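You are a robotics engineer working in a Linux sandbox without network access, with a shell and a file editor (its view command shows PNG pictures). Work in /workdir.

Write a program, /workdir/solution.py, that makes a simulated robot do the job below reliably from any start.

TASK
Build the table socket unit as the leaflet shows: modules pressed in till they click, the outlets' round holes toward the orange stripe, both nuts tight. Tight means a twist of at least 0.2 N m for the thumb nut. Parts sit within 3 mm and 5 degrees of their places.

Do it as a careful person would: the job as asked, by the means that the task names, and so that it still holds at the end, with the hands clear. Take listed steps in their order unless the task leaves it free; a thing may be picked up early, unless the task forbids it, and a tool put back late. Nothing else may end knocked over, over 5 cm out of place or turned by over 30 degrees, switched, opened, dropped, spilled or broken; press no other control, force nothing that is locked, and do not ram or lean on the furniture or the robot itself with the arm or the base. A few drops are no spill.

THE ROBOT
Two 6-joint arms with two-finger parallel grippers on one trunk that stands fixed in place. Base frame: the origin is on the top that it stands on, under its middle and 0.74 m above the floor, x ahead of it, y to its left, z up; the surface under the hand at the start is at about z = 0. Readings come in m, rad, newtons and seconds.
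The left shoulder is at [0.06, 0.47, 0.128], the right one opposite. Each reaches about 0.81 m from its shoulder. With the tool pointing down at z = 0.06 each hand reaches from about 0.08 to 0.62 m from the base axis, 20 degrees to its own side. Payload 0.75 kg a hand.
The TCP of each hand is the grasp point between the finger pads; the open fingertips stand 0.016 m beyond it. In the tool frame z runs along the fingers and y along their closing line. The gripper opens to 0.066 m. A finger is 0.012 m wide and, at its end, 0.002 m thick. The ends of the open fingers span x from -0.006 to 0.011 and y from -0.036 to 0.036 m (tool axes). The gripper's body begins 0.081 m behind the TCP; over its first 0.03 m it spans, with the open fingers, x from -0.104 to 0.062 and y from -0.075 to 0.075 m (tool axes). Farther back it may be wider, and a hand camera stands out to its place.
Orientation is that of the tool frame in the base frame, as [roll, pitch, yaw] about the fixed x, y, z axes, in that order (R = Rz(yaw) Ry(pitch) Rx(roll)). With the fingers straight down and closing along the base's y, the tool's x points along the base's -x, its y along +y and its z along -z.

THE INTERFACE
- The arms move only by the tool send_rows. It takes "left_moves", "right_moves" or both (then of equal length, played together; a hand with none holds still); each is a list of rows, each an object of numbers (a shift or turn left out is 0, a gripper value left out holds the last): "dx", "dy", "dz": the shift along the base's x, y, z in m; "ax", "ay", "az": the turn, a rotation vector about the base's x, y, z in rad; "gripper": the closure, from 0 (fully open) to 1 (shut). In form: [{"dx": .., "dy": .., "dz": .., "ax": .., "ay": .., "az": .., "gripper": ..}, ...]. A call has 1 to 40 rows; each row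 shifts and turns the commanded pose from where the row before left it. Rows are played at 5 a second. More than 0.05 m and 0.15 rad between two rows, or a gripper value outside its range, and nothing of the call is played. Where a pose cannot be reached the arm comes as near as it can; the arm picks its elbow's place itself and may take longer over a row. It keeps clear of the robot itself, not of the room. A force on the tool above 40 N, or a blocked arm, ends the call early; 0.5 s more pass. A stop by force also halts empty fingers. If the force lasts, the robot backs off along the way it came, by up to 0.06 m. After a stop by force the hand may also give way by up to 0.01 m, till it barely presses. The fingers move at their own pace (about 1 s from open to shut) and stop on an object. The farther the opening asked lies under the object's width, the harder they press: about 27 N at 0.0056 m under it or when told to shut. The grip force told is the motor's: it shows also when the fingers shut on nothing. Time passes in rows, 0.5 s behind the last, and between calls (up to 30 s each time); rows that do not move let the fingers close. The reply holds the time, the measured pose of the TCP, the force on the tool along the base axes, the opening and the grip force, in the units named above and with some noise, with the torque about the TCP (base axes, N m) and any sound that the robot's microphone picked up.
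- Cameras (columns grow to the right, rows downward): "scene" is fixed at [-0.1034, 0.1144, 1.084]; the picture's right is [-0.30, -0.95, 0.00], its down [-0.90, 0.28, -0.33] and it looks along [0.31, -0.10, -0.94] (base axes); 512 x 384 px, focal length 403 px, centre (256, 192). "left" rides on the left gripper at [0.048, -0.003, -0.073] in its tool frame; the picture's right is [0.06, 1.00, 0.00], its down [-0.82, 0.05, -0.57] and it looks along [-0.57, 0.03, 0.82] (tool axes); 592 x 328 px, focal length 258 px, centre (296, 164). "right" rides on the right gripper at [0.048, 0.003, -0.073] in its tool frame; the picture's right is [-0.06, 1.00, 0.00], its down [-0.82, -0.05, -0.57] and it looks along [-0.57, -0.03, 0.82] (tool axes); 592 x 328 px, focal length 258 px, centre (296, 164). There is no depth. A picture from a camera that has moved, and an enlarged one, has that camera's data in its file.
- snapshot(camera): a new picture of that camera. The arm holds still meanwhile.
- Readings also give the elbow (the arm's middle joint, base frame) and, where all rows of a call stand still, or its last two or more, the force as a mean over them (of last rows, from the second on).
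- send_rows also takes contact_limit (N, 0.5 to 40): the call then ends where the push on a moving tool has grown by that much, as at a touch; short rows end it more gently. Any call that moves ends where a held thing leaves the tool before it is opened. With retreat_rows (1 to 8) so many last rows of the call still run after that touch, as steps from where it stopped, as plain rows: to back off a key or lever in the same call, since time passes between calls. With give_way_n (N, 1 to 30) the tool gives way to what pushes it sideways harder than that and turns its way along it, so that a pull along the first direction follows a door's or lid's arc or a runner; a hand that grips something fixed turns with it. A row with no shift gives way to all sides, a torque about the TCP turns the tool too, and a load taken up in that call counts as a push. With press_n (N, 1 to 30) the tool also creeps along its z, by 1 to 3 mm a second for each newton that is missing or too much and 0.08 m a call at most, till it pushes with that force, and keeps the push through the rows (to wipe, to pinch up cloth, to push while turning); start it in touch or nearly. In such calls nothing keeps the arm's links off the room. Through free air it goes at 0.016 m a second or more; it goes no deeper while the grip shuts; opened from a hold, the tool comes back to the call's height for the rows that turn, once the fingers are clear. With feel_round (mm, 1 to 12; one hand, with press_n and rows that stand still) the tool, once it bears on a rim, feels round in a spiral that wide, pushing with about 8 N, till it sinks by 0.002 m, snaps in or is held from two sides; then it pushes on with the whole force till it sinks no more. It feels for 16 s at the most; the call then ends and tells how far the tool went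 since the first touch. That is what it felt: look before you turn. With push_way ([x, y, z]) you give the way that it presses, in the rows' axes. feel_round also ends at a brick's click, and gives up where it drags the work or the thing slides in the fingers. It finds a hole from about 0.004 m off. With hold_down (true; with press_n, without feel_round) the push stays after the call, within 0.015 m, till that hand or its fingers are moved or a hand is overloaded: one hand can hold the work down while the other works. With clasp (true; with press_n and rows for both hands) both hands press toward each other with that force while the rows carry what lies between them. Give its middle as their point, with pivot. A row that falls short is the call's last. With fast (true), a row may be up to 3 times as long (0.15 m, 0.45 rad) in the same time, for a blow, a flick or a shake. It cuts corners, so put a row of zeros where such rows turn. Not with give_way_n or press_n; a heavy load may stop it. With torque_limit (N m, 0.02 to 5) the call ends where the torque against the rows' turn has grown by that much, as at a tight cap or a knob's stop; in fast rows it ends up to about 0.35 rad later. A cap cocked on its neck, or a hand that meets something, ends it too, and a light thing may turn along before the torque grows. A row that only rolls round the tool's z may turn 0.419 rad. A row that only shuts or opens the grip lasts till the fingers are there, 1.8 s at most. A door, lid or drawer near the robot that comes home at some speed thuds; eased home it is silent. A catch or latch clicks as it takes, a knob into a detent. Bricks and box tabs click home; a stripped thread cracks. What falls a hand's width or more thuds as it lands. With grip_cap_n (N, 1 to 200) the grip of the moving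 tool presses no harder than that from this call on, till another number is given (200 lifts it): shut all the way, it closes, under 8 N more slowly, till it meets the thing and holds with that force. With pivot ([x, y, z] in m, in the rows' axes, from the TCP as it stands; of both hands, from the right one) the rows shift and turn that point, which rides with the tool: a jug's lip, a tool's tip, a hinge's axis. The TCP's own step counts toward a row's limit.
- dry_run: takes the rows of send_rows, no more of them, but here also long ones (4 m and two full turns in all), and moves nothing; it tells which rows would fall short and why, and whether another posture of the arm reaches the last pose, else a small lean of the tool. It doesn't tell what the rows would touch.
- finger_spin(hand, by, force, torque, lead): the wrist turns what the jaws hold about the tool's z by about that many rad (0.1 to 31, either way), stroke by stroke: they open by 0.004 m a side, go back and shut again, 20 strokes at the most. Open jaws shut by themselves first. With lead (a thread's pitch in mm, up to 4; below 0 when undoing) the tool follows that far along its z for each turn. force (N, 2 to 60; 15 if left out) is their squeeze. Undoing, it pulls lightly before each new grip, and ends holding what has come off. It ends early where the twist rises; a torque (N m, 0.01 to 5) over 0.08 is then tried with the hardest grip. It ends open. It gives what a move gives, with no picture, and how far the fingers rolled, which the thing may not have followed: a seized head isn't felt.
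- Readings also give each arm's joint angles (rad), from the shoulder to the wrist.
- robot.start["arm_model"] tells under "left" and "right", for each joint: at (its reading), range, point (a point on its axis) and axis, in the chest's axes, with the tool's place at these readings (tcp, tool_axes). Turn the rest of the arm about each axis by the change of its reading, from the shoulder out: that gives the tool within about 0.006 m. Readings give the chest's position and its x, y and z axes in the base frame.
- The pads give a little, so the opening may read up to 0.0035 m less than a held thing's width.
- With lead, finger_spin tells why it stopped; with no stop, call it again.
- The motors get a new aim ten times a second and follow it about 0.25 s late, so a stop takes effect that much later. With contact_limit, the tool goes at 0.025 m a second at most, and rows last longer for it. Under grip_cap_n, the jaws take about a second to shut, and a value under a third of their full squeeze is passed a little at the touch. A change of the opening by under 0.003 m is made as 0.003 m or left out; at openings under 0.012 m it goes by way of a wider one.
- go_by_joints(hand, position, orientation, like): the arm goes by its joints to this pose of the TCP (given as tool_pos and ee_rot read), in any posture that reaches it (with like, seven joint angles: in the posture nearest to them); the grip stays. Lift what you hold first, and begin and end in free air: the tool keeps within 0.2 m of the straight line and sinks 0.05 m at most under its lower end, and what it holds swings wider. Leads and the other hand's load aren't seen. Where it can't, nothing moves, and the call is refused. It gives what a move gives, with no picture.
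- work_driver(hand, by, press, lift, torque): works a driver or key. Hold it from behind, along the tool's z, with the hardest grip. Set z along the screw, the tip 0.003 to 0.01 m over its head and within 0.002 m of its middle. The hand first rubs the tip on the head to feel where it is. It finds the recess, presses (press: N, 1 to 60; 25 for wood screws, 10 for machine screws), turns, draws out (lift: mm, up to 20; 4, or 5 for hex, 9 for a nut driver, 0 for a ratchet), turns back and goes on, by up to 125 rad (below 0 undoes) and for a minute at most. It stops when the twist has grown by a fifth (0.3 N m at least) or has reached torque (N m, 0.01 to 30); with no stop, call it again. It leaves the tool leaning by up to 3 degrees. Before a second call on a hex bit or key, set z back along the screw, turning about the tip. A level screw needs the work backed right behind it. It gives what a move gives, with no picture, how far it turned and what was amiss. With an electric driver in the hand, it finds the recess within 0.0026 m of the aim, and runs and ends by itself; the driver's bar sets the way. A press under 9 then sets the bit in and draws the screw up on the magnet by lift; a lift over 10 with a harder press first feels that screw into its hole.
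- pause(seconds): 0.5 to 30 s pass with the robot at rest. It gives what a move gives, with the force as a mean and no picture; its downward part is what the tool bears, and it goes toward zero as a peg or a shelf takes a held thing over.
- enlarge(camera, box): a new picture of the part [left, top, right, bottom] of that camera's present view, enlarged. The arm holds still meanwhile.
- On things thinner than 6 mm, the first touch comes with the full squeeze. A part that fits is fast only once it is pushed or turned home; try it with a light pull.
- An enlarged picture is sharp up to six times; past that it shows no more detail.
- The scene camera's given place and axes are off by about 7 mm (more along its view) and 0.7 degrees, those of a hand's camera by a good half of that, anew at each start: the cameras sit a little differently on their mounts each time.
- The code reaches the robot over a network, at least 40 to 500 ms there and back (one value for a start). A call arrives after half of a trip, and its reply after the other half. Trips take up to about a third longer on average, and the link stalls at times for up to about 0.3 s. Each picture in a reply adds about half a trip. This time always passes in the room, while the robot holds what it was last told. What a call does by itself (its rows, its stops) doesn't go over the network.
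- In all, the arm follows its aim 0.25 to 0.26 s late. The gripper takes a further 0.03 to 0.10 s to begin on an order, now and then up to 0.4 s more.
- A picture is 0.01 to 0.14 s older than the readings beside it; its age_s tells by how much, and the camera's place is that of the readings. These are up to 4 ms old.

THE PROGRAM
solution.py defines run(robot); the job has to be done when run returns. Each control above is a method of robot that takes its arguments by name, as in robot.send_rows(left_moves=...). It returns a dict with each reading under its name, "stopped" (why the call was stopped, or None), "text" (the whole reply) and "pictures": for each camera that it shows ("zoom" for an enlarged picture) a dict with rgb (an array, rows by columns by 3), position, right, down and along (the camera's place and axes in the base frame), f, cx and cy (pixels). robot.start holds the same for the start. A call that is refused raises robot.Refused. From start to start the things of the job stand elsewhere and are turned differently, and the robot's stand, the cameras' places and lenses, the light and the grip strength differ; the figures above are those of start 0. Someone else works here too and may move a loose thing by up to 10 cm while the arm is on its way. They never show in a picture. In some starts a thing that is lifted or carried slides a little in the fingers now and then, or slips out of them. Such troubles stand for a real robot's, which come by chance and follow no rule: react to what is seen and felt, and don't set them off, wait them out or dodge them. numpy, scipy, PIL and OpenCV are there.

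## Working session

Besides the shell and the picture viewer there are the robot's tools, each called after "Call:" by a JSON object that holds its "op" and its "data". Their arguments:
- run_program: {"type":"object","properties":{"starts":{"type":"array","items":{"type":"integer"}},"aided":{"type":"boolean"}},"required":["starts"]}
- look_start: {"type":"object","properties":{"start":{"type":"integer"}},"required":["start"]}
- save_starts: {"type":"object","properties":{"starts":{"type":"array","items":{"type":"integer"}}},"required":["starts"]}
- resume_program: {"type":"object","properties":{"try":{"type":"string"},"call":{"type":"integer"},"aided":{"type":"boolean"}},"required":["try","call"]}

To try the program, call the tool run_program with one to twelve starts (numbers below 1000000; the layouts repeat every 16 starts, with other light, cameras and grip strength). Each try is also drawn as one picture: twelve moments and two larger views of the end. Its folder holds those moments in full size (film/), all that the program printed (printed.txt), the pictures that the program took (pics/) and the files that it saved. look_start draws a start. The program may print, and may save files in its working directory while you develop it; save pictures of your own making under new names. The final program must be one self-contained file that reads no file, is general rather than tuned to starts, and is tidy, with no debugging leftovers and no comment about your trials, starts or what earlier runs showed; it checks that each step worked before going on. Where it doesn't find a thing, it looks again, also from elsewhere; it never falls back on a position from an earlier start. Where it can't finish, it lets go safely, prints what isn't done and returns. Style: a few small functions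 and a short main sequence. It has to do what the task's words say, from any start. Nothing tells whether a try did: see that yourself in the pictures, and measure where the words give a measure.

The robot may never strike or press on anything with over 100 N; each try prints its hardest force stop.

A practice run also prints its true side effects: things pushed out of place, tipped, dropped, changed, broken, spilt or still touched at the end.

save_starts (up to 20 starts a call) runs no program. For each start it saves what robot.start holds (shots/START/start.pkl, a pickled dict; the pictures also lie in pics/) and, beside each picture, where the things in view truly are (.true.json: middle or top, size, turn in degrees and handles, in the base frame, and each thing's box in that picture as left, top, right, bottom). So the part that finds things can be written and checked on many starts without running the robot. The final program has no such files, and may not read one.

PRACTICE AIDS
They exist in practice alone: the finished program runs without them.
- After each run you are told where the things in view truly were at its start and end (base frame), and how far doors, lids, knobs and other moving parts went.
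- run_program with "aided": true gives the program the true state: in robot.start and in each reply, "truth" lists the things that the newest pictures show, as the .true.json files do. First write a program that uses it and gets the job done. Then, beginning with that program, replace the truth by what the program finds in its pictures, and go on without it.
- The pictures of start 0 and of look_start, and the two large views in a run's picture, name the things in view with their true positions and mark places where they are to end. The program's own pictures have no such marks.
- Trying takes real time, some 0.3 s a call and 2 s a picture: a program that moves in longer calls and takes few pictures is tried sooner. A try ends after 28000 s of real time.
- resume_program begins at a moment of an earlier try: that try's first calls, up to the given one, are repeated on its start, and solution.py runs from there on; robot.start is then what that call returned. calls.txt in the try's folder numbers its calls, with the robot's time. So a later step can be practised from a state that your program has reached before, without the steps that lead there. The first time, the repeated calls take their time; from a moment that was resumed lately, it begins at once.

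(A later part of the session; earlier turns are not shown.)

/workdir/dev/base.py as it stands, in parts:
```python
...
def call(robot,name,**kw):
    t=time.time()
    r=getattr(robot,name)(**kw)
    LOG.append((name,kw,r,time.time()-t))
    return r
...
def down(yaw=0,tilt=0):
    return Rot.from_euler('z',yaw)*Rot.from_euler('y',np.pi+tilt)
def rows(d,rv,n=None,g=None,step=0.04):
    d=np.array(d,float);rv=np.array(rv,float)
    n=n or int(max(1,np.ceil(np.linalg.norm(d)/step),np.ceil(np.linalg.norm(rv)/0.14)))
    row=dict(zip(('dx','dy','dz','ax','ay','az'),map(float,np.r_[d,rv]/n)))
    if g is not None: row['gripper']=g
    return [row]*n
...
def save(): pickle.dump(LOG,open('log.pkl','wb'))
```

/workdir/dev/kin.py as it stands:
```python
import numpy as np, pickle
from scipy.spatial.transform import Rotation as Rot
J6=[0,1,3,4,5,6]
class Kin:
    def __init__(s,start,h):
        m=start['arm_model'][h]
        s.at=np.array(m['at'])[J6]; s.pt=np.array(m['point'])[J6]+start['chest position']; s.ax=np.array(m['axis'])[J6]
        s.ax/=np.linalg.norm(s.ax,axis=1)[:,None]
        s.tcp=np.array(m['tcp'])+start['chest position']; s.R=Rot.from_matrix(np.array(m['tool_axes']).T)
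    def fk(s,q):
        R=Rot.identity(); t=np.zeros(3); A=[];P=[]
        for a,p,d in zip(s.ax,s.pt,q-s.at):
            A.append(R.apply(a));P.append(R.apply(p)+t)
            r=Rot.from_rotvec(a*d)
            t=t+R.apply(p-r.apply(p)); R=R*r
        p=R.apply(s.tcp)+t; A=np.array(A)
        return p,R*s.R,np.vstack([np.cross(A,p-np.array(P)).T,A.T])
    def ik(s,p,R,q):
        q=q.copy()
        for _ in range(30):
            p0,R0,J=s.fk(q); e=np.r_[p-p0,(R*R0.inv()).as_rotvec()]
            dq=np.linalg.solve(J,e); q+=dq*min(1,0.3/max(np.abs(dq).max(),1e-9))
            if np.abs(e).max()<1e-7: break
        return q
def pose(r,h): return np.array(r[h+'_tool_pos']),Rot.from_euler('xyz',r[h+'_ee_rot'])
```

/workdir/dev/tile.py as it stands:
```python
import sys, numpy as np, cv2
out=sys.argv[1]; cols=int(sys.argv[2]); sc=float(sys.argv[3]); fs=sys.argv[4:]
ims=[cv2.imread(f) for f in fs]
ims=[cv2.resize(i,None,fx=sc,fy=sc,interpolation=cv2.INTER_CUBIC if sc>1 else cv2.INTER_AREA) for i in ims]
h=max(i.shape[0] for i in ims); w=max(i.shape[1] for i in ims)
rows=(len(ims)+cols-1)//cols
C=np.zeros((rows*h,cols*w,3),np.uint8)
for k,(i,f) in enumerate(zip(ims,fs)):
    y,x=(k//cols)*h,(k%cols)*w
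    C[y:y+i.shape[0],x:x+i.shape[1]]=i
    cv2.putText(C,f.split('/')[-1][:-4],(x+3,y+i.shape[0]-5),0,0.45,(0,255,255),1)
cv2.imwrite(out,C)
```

```bash
cd /workdir; cat > dev/g2.py <<'E'
import sys; sys.path.insert(0,'dev')
from kin import *
import cv2
from scipy.optimize import least_squares
np.set_printoptions(linewidth=200,suppress=True,precision=2)
def T_(R,t):
    T=np.eye(4);T[:3,:3]=R;T[:3,3]=t;return T
def camT(p): return T_(np.array([p['right'],p['down'],p['along']]).T,p['position'])
def ap(T,P): return P@T[:3,:3].T+T[:3,3]
def proj(p,P): return P[...,:2]/P[...,2:]*p['f']+[p['cx']-.5,p['cy']-.5]
def rect(cx,cy,w,h,z,n):
    c=np.array([[-1,-1],[1,-1],[1,1],[-1,1]])*[w/2,h/2]+[cx,cy]; P=[];D=[]
    for i in range(4):
        a,b=c[i],c[(i+1)%4]; L=np.linalg.norm(b-a); m=n[i%2]
        for s in (np.arange(m)+.5)/m*0.8+.1: P.append([*(a+(b-a)*s),z]);D.append([*((b-a)/L),0])
    return np.array(P),np.array(D)
G0=dict(L=280,W=125,px=52,py=52,b=46,d=27,cw=4,ch=12,cs=9,sl=200,sw=8,sy=56,cy=0)
def model(g):
    g={k:v/1e3 for k,v in g.items()};o=[(rect(0,0,g['L'],g['W'],0,(30,14)),0),(rect(0,-g['sy'],g['sl'],g['sw'],0,(24,2)),1)]
    for i in range(4):
        for j in range(2):
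            x,y=(i-1.5)*g['px'],(j-.5)*g['py']
            o.append((rect(x,y,g['b'],g['b'],0,(7,7)),2))
            for s in(-1,1): o.append((rect(x+s*g['cs'],y+g['cy'],g['cw'],g['ch'],-g['d'],(1,3)),3))
    return np.vstack([a[0][0] for a in o]),np.vstack([a[0][1] for a in o]),np.concatenate([[a[1]]*len(a[0][0]) for a in o])
def match(p,T,P,D,kind,r):
    img=cv2.GaussianBlur(p['rgb'].astype(np.float32),(0,0),0.7)
    u=proj(p,ap(T,P)); t=proj(p,ap(T,P+D*1e-4))-u; t/=np.linalg.norm(t,axis=1)[:,None]; n=np.c_[-t[:,1],t[:,0]]
    s=np.arange(-r-1,r+1.01,.25); X=(u[:,None]+s[None,:,None]*n[:,None]).astype(np.float32)
    v=cv2.remap(img,X[...,0],X[...,1],cv2.INTER_LINEAR,borderMode=cv2.BORDER_REPLICATE)
    g=(v[:,4:]-v[:,:-4]); s=s[2:-2]
    gm=np.linalg.norm(g,axis=2)
    gm=np.where((kind==2)[:,None],np.maximum(g.sum(2)*-1,0),gm)
    gm=np.where((kind==3)[:,None],np.maximum((g[...,0]+g[...,1]-g[...,2]),0),gm)
    k=(gm*np.exp(-.5*(s/r)**2)).argmax(1); w=np.exp(-.5*((s[None]-s[k][:,None])/1.0)**2)*gm**3+1e-9; off=(w*s).sum(1)/w.sum(1)
    H,W=img.shape[:2]; ok=(u[:,0]>3)&(u[:,0]<W-4)&(u[:,1]>3)&(u[:,1]<H-4)&(gm[np.arange(len(k)),k]>5)
    if p['f']<300: ok&=~((u[:,1]>115+0.28*np.maximum(np.abs(u[:,0]-296)-90,0))&(np.abs(u[:,0]-296)>75))
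    c=np.linalg.inv(T)[:3,3]; X0=P+(c-P)*((0-P[:,2])/(c[2]-P[:,2]))[:,None]
    ctr=np.c_[(np.round(P[:,0]/.052-.5)+.5)*.052,np.sign(P[:,1])*.026]
    ok&=(kind!=3)|(np.abs(X0[:,:2]-ctr).max(1)<.021)
    return u+off[:,None]*n,n,ok
def dT(x): return T_(Rot.from_rotvec(x[:3]).as_matrix(),x[3:])
def fit(p,T,g,rs=(12,8,6,4,3,2,2)):
    P,D,kind=model(g)
    for r in rs:
        m,n,ok=match(p,T,P,D,kind,r)
        f=lambda x:((proj(p,ap(T@dT(x),P))-m)*n).sum(1)[ok]
        s=least_squares(f,np.zeros(6),loss='cauchy',f_scale=r/5); T=T@dT(s.x)
    return T,np.median(np.abs(s.fun)),ok.sum(),(m,n,ok)
def coarse(p,T,g):
    P,D,kind=model(g); rgb=p['rgb'].astype(np.float32); y=np.clip(np.minimum(rgb[...,0],rgb[...,1])-rgb[...,2],0,40)*(cv2.blur(rgb[...,2],(21,21))<80)
    y=cv2.GaussianBlur(y,(0,0),3); best=(-1,None)
    Q=P[(kind==3)|(kind==1)]
    for a in np.radians([-4,-2,0,2,4]):
      for dx in np.arange(-.02,.021,.002):
        for dy in np.arange(-.02,.021,.002):
            T1=T@dT(np.array([0,0,a,dx,dy,0])); u=np.round(proj(p,ap(T1,Q))).astype(int)
            ok=(u[:,0]>=0)&(u[:,0]<y.shape[1])&(u[:,1]>=0)&(u[:,1]<y.shape[0])
            s=y[u[ok,1],u[ok,0]].sum()
            if s>best[0]: best=(s,T1)
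    return best[1]
if __name__=='__main__':
    L=pickle.load(open('runs/005_start1/log.pkl','rb'))
    TH=T_(Rot.from_euler('z',-90,degrees=True).as_matrix(),[.262,.022,.041])
    out=[];corr={}
    for name,kw,r,dt in L:
        if name=='send_rows': rr=r; continue
        h=kw['camera'];p=r['pictures'][h]; T=np.linalg.inv(camT(p)@corr.get(h,np.eye(4)))@TH
        T=coarse(p,T,G0); T,res,n,m=fit(p,T,G0)
        E=np.linalg.inv(camT(p))@TH@np.linalg.inv(T); corr[h]=E
        pt,Rt=pose(rr,h); Tt=T_(Rt.as_matrix(),pt); Ttrue=camT(p)@E@np.linalg.inv(camT(p))@Tt
        print(f"{rr['clock']:5.1f} {h[0]} res {res:.2f} n {n}",'true-read mm',(Ttrue[:3,3]-pt)*1e3,'deg',np.degrees((Rot.from_matrix(Ttrue[:3,:3])*Rt.inv()).as_rotvec()))
        out.append((p,T,m,rr,h))
    pickle.dump(out,open('dev/fits5.pkl','wb'))
E
python3 dev/g2.py
```

```text
  1.5 l res 1.08 n 144 true-read mm [ 2.92 18.94 -9.81] deg [-6.53  6.84 -3.76]
  7.1 l res 1.12 n 122 true-read mm [ 30.64  24.04 -21.  ] deg [-9.85 22.24 -5.94]
  9.6 l res 0.79 n 111 true-read mm [ 37.75  16.98 -23.05] deg [-5.82 30.33 -4.56]
 11.3 l res 0.15 n 120 true-read mm [34.83  4.99 -5.18] deg [ 0.83 26.3  -3.62]
 13.8 l res 0.62 n 115 true-read mm [40.33 12.42 -4.99] deg [-1.55 27.26 -3.93]
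 15.5 l res 0.74 n 120 true-read mm [40.97  9.32 -5.23] deg [-2.39 27.62 -4.08]
 18.0 l res 0.15 n 117 true-read mm [41.31  5.85 -6.16] deg [ 0.42 28.14 -3.65]
 19.7 l res 0.15 n 118 true-read mm [41.62  5.64 -6.6 ] deg [ 0.39 28.27 -3.65]
 22.1 l res 0.14 n 119 true-read mm [35.43  4.73 -4.05] deg [ 0.64 26.24 -3.58]
 23.9 l res 0.13 n 115 true-read mm [35.81  4.54 -3.87] deg [ 0.77 26.51 -3.62]
 26.3 l res 0.12 n 114 true-read mm [42.05  5.01 -7.71] deg [ 0.77 28.5  -3.63]
 28.0 l res 0.15 n 114 true-read mm [40.89  5.04 -7.26] deg [ 0.53 28.06 -3.65]
 30.5 l res 0.11 n 112 true-read mm [32.86  4.65 -1.  ] deg [ 0.9  25.45 -3.62]
 32.2 l res 0.13 n 110 true-read mm [33.17  3.81 -1.75] deg [ 0.51 25.48 -3.7 ]
 34.7 l res 0.15 n 116 true-read mm [35.53  4.78 -2.15] deg [ 0.97 26.3  -3.65]
 37.2 l res 1.22 n 128 true-read mm [ 34.11  15.53 -11.58] deg [-3.4  22.75 -3.17]
 39.7 l res 0.85 n 129 true-read mm [ 44.33  17.16 -19.01] deg [-6.23 36.3  -4.39]
 42.2 l res 0.83 n 127 true-read mm [44.92 18.42 -6.01] deg [-5.12 29.71 -2.56]
 44.7 l res 0.97 n 133 true-read mm [46.57 18.31 -7.54] deg [-5.87 30.93 -2.42]
 47.1 l res 1.07 n 138 true-read mm [44.93 18.48 -8.91] deg [-6.27 30.14 -2.39]
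 52.0 l res 1.02 n 131 true-read mm [44.43 18.06 -8.08] deg [-5.45 29.49 -2.56]
 56.9 l res 0.88 n 127 true-read mm [40.72 17.01 -4.62] deg [-4.66 27.95 -2.8 ]
 61.8 l res 0.86 n 121 true-read mm [43.12 17.86 -5.74] deg [-5.4  29.7  -2.59]
 66.0 r res 0.58 n 183 true-read mm [-2.23 13.98 -3.09] deg [-6.4   2.62  4.51]
 68.9 r res 1.36 n 193 true-read mm [ 2.54 13.72 -5.86] deg [-5.59  8.8   3.06]
 71.4 r res 1.21 n 135 true-read mm [22.55  7.32 -9.71] deg [-1.76 17.29  3.36]
 73.9 r res 1.03 n 143 true-read mm [ 27.13   7.77 -12.05] deg [-1.92 18.69  3.5 ]
 76.4 r res 0.92 n 138 true-read mm [21.8   7.26 -9.5 ] deg [-1.48 16.25  3.49]
 78.9 r res 0.66 n 137 true-read mm [ 47.1    8.   -18.78] deg [-2.29 38.47  4.44]
 81.4 r res 1.32 n 136 true-read mm [ 53.52   7.75 -16.46] deg [-1.87 39.28  5.59]
 83.8 r res 0.97 n 136 true-read mm [ 42.12   8.84 -13.4 ] deg [-3.21 37.1   4.22]
 85.3 r res 1.29 n 156 true-read mm [ 34.03  23.33 -10.57] deg [-12.45  28.18   8.18]
 86.8 r res 1.04 n 175 true-read mm [29.44 36.62  3.83] deg [-23.32  20.6    3.33]
 88.6 r res 0.89 n 170 true-read mm [ 2.55 67.67  3.21] deg [-39.84   2.55   4.41]
 92.2 r res 1.25 n 152 true-read mm [ 71.68 -21.52   4.35] deg [14.74 38.14  2.14]
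 93.8 r res 1.13 n 136 true-read mm [  0.61 -27.99  20.81] deg [16.68  0.65  4.75]
 95.2 r res 1.18 n 141 true-read mm [  1.06 -16.27  12.49] deg [10.39 -1.14  5.23]
```

```bash
cd /workdir; cat > dev/v1.py <<'E'
import sys; sys.path.insert(0,'dev')
from g2 import *
F=pickle.load(open('dev/fits5.pkl','rb'))
TH=T_(Rot.from_euler('z',-90,degrees=True).as_matrix(),[.262,.022,.041])
ims=[]
for i in (0,23):
    p,T,m,rr,h=F[i]
    im=cv2.resize(p['rgb'],None,fx=2,fy=2,interpolation=cv2.INTER_CUBIC)[...,::-1].copy()
    P,D,k=model(G0)
    for TT,c in((T,(0,0,255)),(np.linalg.inv(camT(p))@TH,(0,255,0))):
        for u in proj(p,ap(TT,P)): cv2.circle(im,tuple(np.round(u*2+.5).astype(int).tolist()),1,c,-1)
    ims.append(im[:420])
cv2.imwrite('dev/a.png',np.vstack(ims))
E
python3 dev/v1.py
```

```text
(no output)
```

View /workdir/dev/a.png

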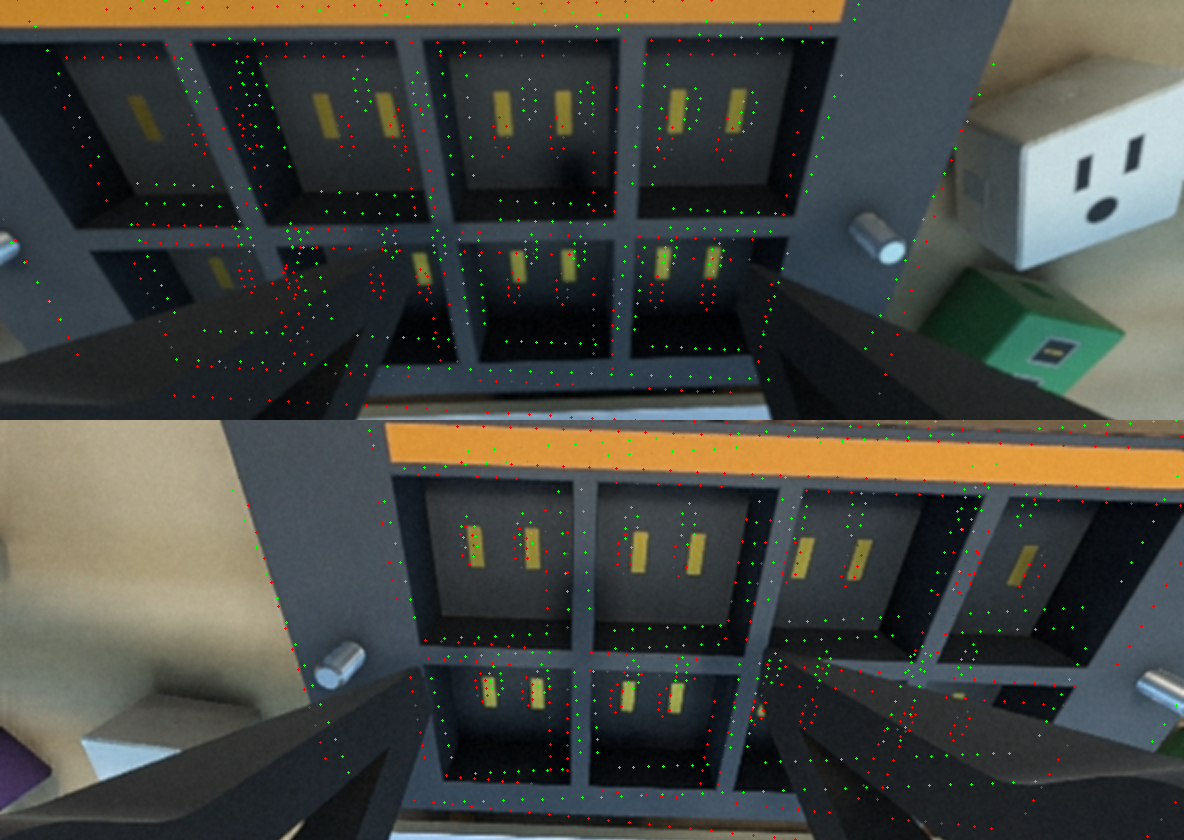

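```bash
cd /workdir; cat > dev/vis0.py <<'E'
import numpy as np, cv2, pickle
from scipy.spatial.transform import Rotation as Rot
from scipy.optimize import least_squares
RNG=np.random.default_rng(0)
def frame(R=None,t=(0,0,0)):
    T=np.eye(4)
    if R is not None: T[:3,:3]=R
    T[:3,3]=t;return T
def twist(x): return frame(Rot.from_rotvec(x[3:]).as_matrix(),x[:3])
inv=np.linalg.inv
def ap(T,P): return P@T[:3,:3].T+T[:3,3]
BINS=16
class View:
    def __init__(s,p):
        s.rgb=p['rgb']; s.f=p['f']; s.c=np.array([p['cx'],p['cy']])-.5
        R=Rot.from_matrix(np.array([p['right'],p['down'],p['along']]).T).as_matrix()
        s.T=frame(R,p['position'])
        s.img=cv2.GaussianBlur(s.rgb.astype(np.float32),(0,0),.8)
        s.h,s.w=s.rgb.shape[:2]; s._d=None
    def px(s,P): return P[...,:2]/np.maximum(P[...,2:],1e-3)*s.f+s.c
    def dist(s):
        if s._d is None:
            g=np.sqrt(cv2.GaussianBlur(s.img,(0,0),.7)+4)
            dx,dy=cv2.Sobel(g,cv2.CV_32F,1,0),cv2.Sobel(g,cv2.CV_32F,0,1)
            k=(dx*dx+dy*dy).argmax(2)[...,None]
            dx,dy=[np.take_along_axis(d,k,2)[...,0] for d in(dx,dy)]
            e=cv2.Canny((dx*100).astype(np.int16),(dy*100).astype(np.int16),50,90,L2gradient=True)>0
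            a=np.arctan2(dy,dx)/(2*np.pi)*BINS
            d=np.array([cv2.distanceTransform((~(e&(np.abs((a-b+BINS/2)%BINS-BINS/2)<1))).astype(np.uint8),cv2.DIST_L2,3) for b in range(BINS)])
            s._d=np.concatenate([d,np.minimum(d,np.roll(d,BINS//2,0))]); s.e=e
        return s._d
def outline(c,n=(0,0,1),sign=0,step=.004,tag=0):
    """rows: point, tangent, normal, sign, tag ; counter-clockwise about n, sign +1: inside brighter"""
    c=np.array(c,float);o=[]
    for a,b in zip(c,np.roll(c,-1,0)):
        L=np.linalg.norm(b-a);m=max(1,round(L/step))
        for s in (np.arange(m)+.5)/m: o.append([*(a+(b-a)*s),*((b-a)/L),*n,sign,tag])
    return np.array(o)
def rect(x,y,w,h,z=0): return [(x-w/2,y-h/2,z),(x+w/2,y-h/2,z),(x+w/2,y+h/2,z),(x-w/2,y+h/2,z)]
def normals(v,T,M):
    u=v.px(ap(T,M[:,:3])); t=v.px(ap(T,M[:,:3]+M[:,3:6]*1e-4))-u; t/=np.linalg.norm(t,axis=1)[:,None]+1e-12
    return u,np.c_[t[:,1],-t[:,0]]   # toward inside
def search(v,T,M,sig,n=600,its=14,tau0=14,pivot=None):
    D=v.dist(); u,nn=normals(v,T,M)
    mu=np.zeros(6);C=np.diag(np.array(sig,float)**2)
    for tau in np.geomspace(tau0,2.5,its):
        u,nn=normals(v,T@twist(mu),M); nn=nn*np.where(M[:,9]<0,-1,1)[:,None]
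        b=np.round(np.arctan2(nn[:,1],nn[:,0])/(2*np.pi)*BINS).astype(int)%BINS+BINS*(M[:,9]==0)
        X=RNG.multivariate_normal(mu,C,n); X[0]=mu
        P=np.einsum('kij,nj->kni',T[:3,:3]@Rot.from_rotvec(X[:,3:]).as_matrix(),M[:,:3],optimize=True)+ap(T,X[:,:3])[:,None]
        U=np.round(v.px(P)).astype(int); ins=(U[...,0]>=0)&(U[...,0]<v.w)&(U[...,1]>=0)&(U[...,1]<v.h)
        d=D[b[None],U[...,1].clip(0,v.h-1),U[...,0].clip(0,v.w-1)]
        cost=np.where(ins,np.minimum(d/tau,1),.7).mean(1)+.002*((X/sig)**2).sum(1)
        el=X[np.argsort(cost)[:n//12]]; C=np.cov(el.T)*1.2+.15*np.outer(el.mean(0)-mu,el.mean(0)-mu)+.1*C; mu=el.mean(0)
    return T@twist(mu),cost.min()
def match(v,T,M,r):
    u,n=normals(v,T,M); s=np.arange(-r-1,r+1.01,.25); X=(u[:,None]+s[None,:,None]*n[:,None]).astype(np.float32)
    val=cv2.remap(v.img,X[...,0],X[...,1],cv2.INTER_LINEAR,borderMode=cv2.BORDER_REPLICATE)
    g=val[:,4:]-val[:,:-4]; s=s[2:-2]
    lead=np.take_along_axis(g,np.abs(g).argmax(2)[...,None],2)[...,0]
    gm=np.linalg.norm(g,axis=2)*(lead*M[:,9:10]>=0)
    k=(gm*np.exp(-.5*(s/r)**2)).argmax(1); w=np.exp(-.5*((s[None]-s[k][:,None])/1.0)**2)*gm**4+1e-9; off=(w*s).sum(1)/w.sum(1)
    ok=(u>2).all(1)&(u<[v.w-3,v.h-3]).all(1)&(gm[np.arange(len(k)),k]>4)&(np.abs(s[k])<r)
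    return u+off[:,None]*n,n,ok
def refine(v,T,M,rs=(4,3,2,2)):
    for r in rs:
        m,n,ok=match(v,T,M,r)
        f=lambda x:((v.px(ap(T@twist(x),M[:,:3]))-m)*n).sum(1)[ok]
        s=least_squares(f,np.zeros(6),loss='cauchy',f_scale=r/5,x_scale=[.001]*3+[.01]*3); T=T@twist(s.x)
    return T,np.median(np.abs(s.fun)),(np.abs(s.fun)<1).sum()/len(M),(m,n,ok)
G0=dict(L=280,W=125,px=52,py=52,b=46,d=27,cw=4,ch=12,cs=9,sl=200,sw=8,sy=56,cy=0)
def housing(g):
    g={k:v/1e3 for k,v in g.items()};o=[outline(rect(0,0,g['L'],g['W']),sign=-1,step=.0073),outline(rect(0,-g['sy'],g['sl'],g['sw']),sign=1,step=.0073,tag=1)]
    for i in range(4):
        for j in range(2):
            x,y=(i-1.5)*g['px'],(j-.5)*g['py']
            o.append(outline(rect(x,y,g['b'],g['b']),sign=-1,step=.0066,tag=2))
            for s in(-1,1): o.append(outline(rect(x+s*g['cs'],y+g['cy'],g['cw'],g['ch'],-g['d']),sign=1,tag=3))
    return np.vstack(o)
def visible(v,T,M,m=3):
    P=M[:,:3];u=v.px(ap(T,P)); ok=(u>m).all(1)&(u<[v.w-m,v.h-m]).all(1)&(ap(T,P)[:,2]>.02)
    if v.f<300: ok&=~((u[:,1]>115+0.28*np.maximum(np.abs(u[:,0]-296)-90,0))&(np.abs(u[:,0]-296)>75))
    c=inv(T)[:3,3]; X0=P+(c-P)*((0-P[:,2])/(c[2]-P[:,2]))[:,None]
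    ctr=np.c_[(np.round(P[:,0]/.052-.5)+.5)*.052,np.sign(P[:,1])*.026]
    return ok&((M[:,10]!=3)|(np.abs(X0[:,:2]-ctr).max(1)<.022))
def draw(v,T,M,sc=2,col=(0,0,255),im=None):
    if im is None: im=cv2.resize(v.rgb,None,fx=sc,fy=sc,interpolation=cv2.INTER_CUBIC)[...,::-1].copy()
    for u in v.px(ap(T,M[:,:3])): cv2.circle(im,tuple(np.round((u+.5)*sc-.5).astype(int).tolist()),1,col,-1)
    return im
E
cat > dev/g3.py <<'E'
import sys,time; sys.path.insert(0,'dev')
from kin import *
from vis0 import *
np.set_printoptions(linewidth=200,suppress=True,precision=2)
L=pickle.load(open('runs/005_start1/log.pkl','rb'))
TH=frame(Rot.from_euler('z',-90,degrees=True).as_matrix(),[.262,.022,.041])
out=[];corr={};M=housing(G0)
for name,kw,r,dt in L:
    if name=='send_rows': rr=r; continue
    t0=time.time()
    h=kw['camera'];v=View(r['pictures'][h]); T=inv(v.T)@TH
    T,c=search(v,T,M[visible(v,T,M)],[.008,.008,.008,.05,.05,.05])
    T,res,n,m=refine(v,T,M[visible(v,T,M)])
    pt,Rt=pose(rr,h); Tt=frame(Rt.as_matrix(),pt); Ttrue=TH@inv(T)@inv(v.T)@Tt
    q=np.array(rr[h+'_joint angles'])
    print(f"{rr['clock']:5.1f} {h[0]} c {c:.2f} res {res:.2f} n {n:.2f}",'true-read mm',(Ttrue[:3,3]-pt)*1e3,'deg',np.degrees((Rot.from_matrix(Ttrue[:3,:3])*Rt.inv()).as_rotvec()),round(time.time()-t0,2))
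    out.append((r['pictures'][h],T,rr,h))
pickle.dump(out,open('dev/fits5.pkl','wb'))
E
python3 dev/g3.py
```

```text
  1.5 l c 0.27 res 0.22 n 0.85 true-read mm [-3.    3.67 -9.63] deg [ 1.56 -1.49 -3.33] 0.27
  7.1 l c 0.27 res 0.21 n 0.85 true-read mm [ -3.28   4.19 -10.4 ] deg [ 1.6  -1.53 -3.34] 0.22
  9.6 l c 0.27 res 0.23 n 0.86 true-read mm [ -3.42   4.06 -10.64] deg [ 1.61 -1.53 -3.34] 0.21
 11.3 l c 0.27 res 0.22 n 0.85 true-read mm [ -3.45   4.13 -10.66] deg [ 1.61 -1.53 -3.32] 0.2
 13.8 l c 0.27 res 0.24 n 0.87 true-read mm [ -3.45   3.98 -10.4 ] deg [ 1.63 -1.61 -3.3 ] 0.2
 15.5 l c 0.28 res 0.20 n 0.86 true-read mm [ -3.31   3.89 -10.54] deg [ 1.63 -1.59 -3.32] 0.21
 18.0 l c 0.25 res 0.20 n 0.87 true-read mm [ -3.41   4.39 -10.59] deg [ 1.63 -1.61 -3.33] 0.21
 19.7 l c 0.26 res 0.22 n 0.86 true-read mm [ -3.25   4.07 -10.63] deg [ 1.63 -1.59 -3.33] 0.21
 22.1 l c 0.27 res 0.20 n 0.85 true-read mm [ -3.08   3.81 -10.53] deg [ 1.59 -1.5  -3.29] 0.2
 23.9 l c 0.27 res 0.21 n 0.85 true-read mm [ -3.27   4.06 -10.48] deg [ 1.64 -1.6  -3.34] 0.21
 26.3 l c 0.26 res 0.19 n 0.86 true-read mm [ -3.15   4.14 -10.33] deg [ 1.59 -1.57 -3.31] 0.21
 28.0 l c 0.27 res 0.21 n 0.86 true-read mm [ -3.12   4.2  -10.62] deg [ 1.62 -1.52 -3.32] 0.21
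 30.5 l c 0.29 res 0.21 n 0.85 true-read mm [ -3.45   4.03 -10.41] deg [ 1.62 -1.61 -3.33] 0.21
 32.2 l c 0.29 res 0.21 n 0.84 true-read mm [ -3.44   4.19 -10.51] deg [ 1.62 -1.55 -3.36] 0.22
 34.7 l c 0.26 res 0.22 n 0.84 true-read mm [ -3.32   4.28 -10.02] deg [ 1.75 -1.57 -3.33] 0.22
 37.2 l c 0.27 res 0.21 n 0.87 true-read mm [ -3.46   4.12 -10.93] deg [ 1.55 -1.55 -3.33] 0.22
 39.7 l c 0.28 res 0.21 n 0.86 true-read mm [ -3.68   4.04 -10.48] deg [ 1.61 -1.44 -3.33] 0.21
 42.2 l c 0.25 res 0.21 n 0.86 true-read mm [ -3.19   4.32 -10.71] deg [ 1.68 -1.75 -3.22] 0.21
 44.7 l c 0.26 res 0.21 n 0.86 true-read mm [ -3.38   4.07 -10.55] deg [ 1.63 -1.59 -3.31] 0.21
 47.1 l c 0.26 res 0.22 n 0.87 true-read mm [ -3.28   3.97 -10.65] deg [ 1.65 -1.56 -3.31] 0.2
 52.0 l c 0.27 res 0.20 n 0.86 true-read mm [ -3.33   4.03 -10.68] deg [ 1.61 -1.55 -3.32] 0.2
 56.9 l c 0.27 res 0.22 n 0.86 true-read mm [ -3.25   4.11 -10.64] deg [ 1.61 -1.57 -3.34] 0.21
 61.8 l c 0.28 res 0.21 n 0.87 true-read mm [ -3.43   4.01 -10.53] deg [ 1.63 -1.55 -3.31] 0.22
 66.0 r c 0.28 res 0.23 n 0.89 true-read mm [-4.14 -1.28 -2.99] deg [-0.32  0.8   4.87] 0.21
 68.9 r c 0.29 res 0.22 n 0.89 true-read mm [-3.87 -0.21 -3.15] deg [-0.25  0.85  4.86] 0.22
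 71.4 r c 0.28 res 0.19 n 0.89 true-read mm [-3.68 -0.35 -3.16] deg [-0.23  0.79  4.87] 0.21
 73.9 r c 0.27 res 0.21 n 0.90 true-read mm [-3.83 -0.49 -3.41] deg [-0.24  0.74  4.86] 0.22
 76.4 r c 0.29 res 0.22 n 0.87 true-read mm [-3.68 -0.06 -2.65] deg [-0.16  0.89  4.83] 0.2
 78.9 r c 0.28 res 0.18 n 0.89 true-read mm [-3.79 -0.74 -3.26] deg [-0.26  0.75  4.88] 0.21
 81.4 r c 0.28 res 0.19 n 0.87 true-read mm [-3.96 -0.2  -3.29] deg [-0.23  0.71  4.9 ] 0.21
 83.8 r c 0.28 res 0.21 n 0.88 true-read mm [-3.74 -0.4  -3.28] deg [-0.2   0.82  4.84] 0.22
 85.3 r c 0.21 res 0.25 n 0.92 true-read mm [-3.63 -1.92 -3.46] deg [-0.44  0.58  4.84] 0.23
 86.8 r c 0.22 res 0.21 n 0.87 true-read mm [-2.49 -3.41 -3.13] deg [-0.29  0.37  4.87] 0.21
 88.6 r c 0.20 res 0.19 n 0.94 true-read mm [-0.92 -4.09 -3.23] deg [-0.14  0.37  4.72] 0.22
 92.2 r c 0.21 res 0.21 n 0.89 true-read mm [-3.73  0.79 -3.53] deg [-0.16  0.74  4.88] 0.21
 93.8 r c 0.18 res 0.21 n 0.88 true-read mm [-2.37  1.92 -3.24] deg [0.01 0.69 4.88] 0.18
 95.2 r c 0.19 res 0.20 n 0.95 true-read mm [-0.63  2.52 -3.44] deg [0.14 0.85 4.9 ] 0.18
```

```bash
cd /workdir
cat > dev/g4.py <<'E'
import sys,time; sys.path.insert(0,'dev')
from vis0 import *
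F=pickle.load(open('dev/fits5.pkl','rb')); F=[F[i] for i in (0,14,16,23,31,32,33,34,35,36)]
V=[View(f[0]) for f in F]; Ts=[f[1] for f in F]; g=dict(G0); keys=[k for k in g if k!='px']
for it in range(3):
    M=housing(g); vis=[visible(v,T,M) for v,T in zip(V,Ts)]; ms=[match(v,T,M[s],2) for v,T,s in zip(V,Ts,vis)]
    dM=[(housing({**g,k:g[k]+.001})-M)[:,:3]/.001 for k in keys]
    def f(x):
        P=M[:,:3]+np.tensordot(x[:len(keys)],dM,1)
        return np.concatenate([((v.px(ap(T@twist(x[len(keys)+6*i:][:6]*1e-3),P[s]))-m)*n).sum(1)[ok] for i,(v,T,s,(m,n,ok)) in enumerate(zip(V,Ts,vis,ms))])
    s=least_squares(f,np.zeros(len(keys)+6*len(V)),loss='cauchy',f_scale=.3)
    for k,d in zip(keys,s.x): g[k]+=d
    Ts=[T@twist(s.x[len(keys)+6*i:][:6]*1e-3) for i,T in enumerate(Ts)]
    print({k:round(float(v),2) for k,v in g.items()},np.median(np.abs(s.fun)))
E
python3 dev/g4.py
cat dev/base.py > solution.py; cat >> solution.py <<'E'
CMD={}
def mv(robot,h,d,rv=(0,0,0),wait=0,n=None,**kw):
    r=call(robot,'send_rows',**{h+'_moves':rows(d,rv,n)+[{}]*wait},**kw)
    CMD[h]=(CMD[h][0]+d,Rot.from_rotvec(rv)*CMD[h][1]); return r
def to(robot,h,p,R,**kw):
    return mv(robot,h,np.array(p)-CMD[h][0],(R*CMD[h][1].inv()).as_rotvec(),**kw)
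def grip(robot,h,g): return call(robot,'send_rows',**{h+'_moves':[{'gripper':g}]})
def run(robot):
    for h in ('left','right'): CMD[h]=pose(robot.start,h)
    for h,s in (('left',1),('right',-1)):
        to(robot,h,[0.33,0.3*s,0.25],down())
        to(robot,h,[0.62,0.42*s,0.12] if s<0 else [0.45,0.52,0.1],down(0,0))
        to(robot,h,[0.45,0.53*s,0.08],down(-s*0.9,0))
        for g in (0,0.33,0.6,0.9,1):
            grip(robot,h,g); call(robot,'snapshot',camera=h)
            call(robot,'enlarge',camera=h,box=[296-111,80,296+111,203])
        grip(robot,h,0)
        to(robot,h,[0.33,0.35*s,0.25],down())
    h='left'
    for y in (0,0.8,-0.8):
        to(robot,h,[0.345,0.367,0.06],down(y)); call(robot,'snapshot',camera=h);call(robot,'enlarge',camera=h,box=[296-111,40,296+111,163])
    to(robot,h,[0.345,0.3,0.15],down())
    for y in (0,0.8,-0.8):
        to(robot,h,[0.325,0.232,0.09],down(y)); call(robot,'snapshot',camera=h);call(robot,'enlarge',camera=h,box=[296-148,20,296+148,184])
    to(robot,h,[0.35,0.1,0.15],down())
    for y,p in ((0,[0.41,0.022,0.09]),(-1.57,[0.42,0.05,0.09]),(-1.57,[0.42,0.12,0.09]),(0,[0.41,0.14,0.08]),(0,[0.26,0.14,0.1]),(-1.57,[0.26,0.15,0.1])):
        to(robot,h,p,down(y)); call(robot,'snapshot',camera=h);call(robot,'enlarge',camera=h,box=[296-148,20,296+148,184])
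    to(robot,h,[0.33,0.35,0.25],down())
    save()
E
```

```text
{'L': 279.77, 'W': 124.76, 'px': 52.0, 'py': 52.0, 'b': 45.89, 'd': 25.66, 'cw': 4.45, 'ch': 12.44, 'cs': 8.99, 'sl': 200.79, 'sw': 8.27, 'sy': 55.98, 'cy': 0.04} 0.10071022876568822
{'L': 279.75, 'W': 124.74, 'px': 52.0, 'py': 52.0, 'b': 45.88, 'd': 25.56, 'cw': 4.49, 'ch': 12.46, 'cs': 8.99, 'sl': 200.93, 'sw': 8.27, 'sy': 55.97, 'cy': 0.04} 0.09737413656202776
{'L': 279.77, 'W': 124.74, 'px': 52.0, 'py': 52.0, 'b': 45.88, 'd': 25.55, 'cw': 4.49, 'ch': 12.47, 'cs': 8.99, 'sl': 200.92, 'sw': 8.27, 'sy': 55.97, 'cy': 0.04} 0.09570382351413748
```

Call:
{"op": "run_program", "data": {"starts": [1], "aided": true}}

```text
start 1: the program ran to its end; ended at 66 s after 79 calls; force stops 0; side effects: none; picture: runs/006_start1/film.png
truly, at the start (base frame, m): socket housing middle [0.262, 0.022, 0.038], turned -90.0 degrees; face plate middle [0.423, 0.022, 0.03], turned -90.0 degrees; fuse module middle [0.22, -0.251, 0.027], turned -9.0 degrees; outlet module middle [0.252, 0.215, 0.027], turned 115.0 degrees; outlet module middle [0.325, -0.188, 0.027], turned -98.0 degrees; outlet module middle [0.432, 0.32, 0.027], turned 67.0 degrees; charger module middle [0.449, -0.305, 0.027], turned 69.0 degrees; video module middle [0.278, 0.401, 0.025], turned -75.0 degrees; network module middle [0.325, 0.232, 0.027], turned -104.0 degrees; audio module middle [0.332, -0.298, 0.027], turned 113.0 degrees; thumb nut middle [0.345, 0.367, 0.018], turned 105.0 degrees; thumb nut middle [0.468, -0.201, 0.018], turned 53.0 degrees; socket kit board middle [0.34, 0.022, 0.009], turned -90.0 degrees; socket unit leaflet middle [0.616, 0.045, 0.133], turned -89.0 degrees
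truly, at the end (base frame, m): socket housing middle [0.262, 0.022, 0.038], turned -90.0 degrees; face plate middle [0.423, 0.022, 0.03], turned -90.0 degrees; fuse module middle [0.22, -0.251, 0.027], turned -9.0 degrees; outlet module middle [0.252, 0.215, 0.027], turned 115.0 degrees; outlet module middle [0.325, -0.188, 0.027], turned -98.0 degrees; outlet module middle [0.432, 0.32, 0.027], turned 67.0 degrees; charger module middle [0.449, -0.305, 0.027], turned 69.0 degrees; video module middle [0.278, 0.401, 0.025], turned -75.0 degrees; network module middle [0.325, 0.232, 0.027], turned -104.0 degrees; audio module middle [0.332, -0.298, 0.027], turned 113.0 degrees; thumb nut middle [0.345, 0.367, 0.018], turned 105.0 degrees; socket kit board middle [0.34, 0.022, 0.009], turned -90.0 degrees; socket unit leaflet middle [0.616, 0.045, 0.133], turned -89.0 degrees
```

```bash
cd /workdir; d=$(ls -d runs/* | tail -1); cd $d/pics; ls *.png | tr '\n' ' '; python3 ../../../dev/tile.py ../../../dev/a.png 3 1 $(ls *zoom.png | tail -12); python3 ../../../dev/tile.py ../../../dev/b.png 3 1 $(ls *.png | tail -n +4 | head -12)
```

```text
000_left.png 000_right.png 000_scene.png 006_left.png 007_zoom.png 009_left.png 010_zoom.png 012_left.png 013_zoom.png 015_left.png 016_zoom.png 019_left.png 020_zoom.png 028_right.png 029_zoom.png 031_right.png 032_zoom.png 035_right.png 036_zoom.png 038_right.png 039_zoom.png 041_right.png 042_zoom.png 047_left.png 048_zoom.png 050_left.png 051_zoom.png 054_left.png 055_zoom.png 058_left.png 059_zoom.png 062_left.png 063_zoom.png 065_left.png 066_zoom.png 070_left.png 071_zoom.png 073_left.png 074_zoom.png 077_left.png 078_zoom.png 080_left.png 081_zoom.png 083_left.png 084_zoom.png 087_left.png 088_zoom.png 
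```

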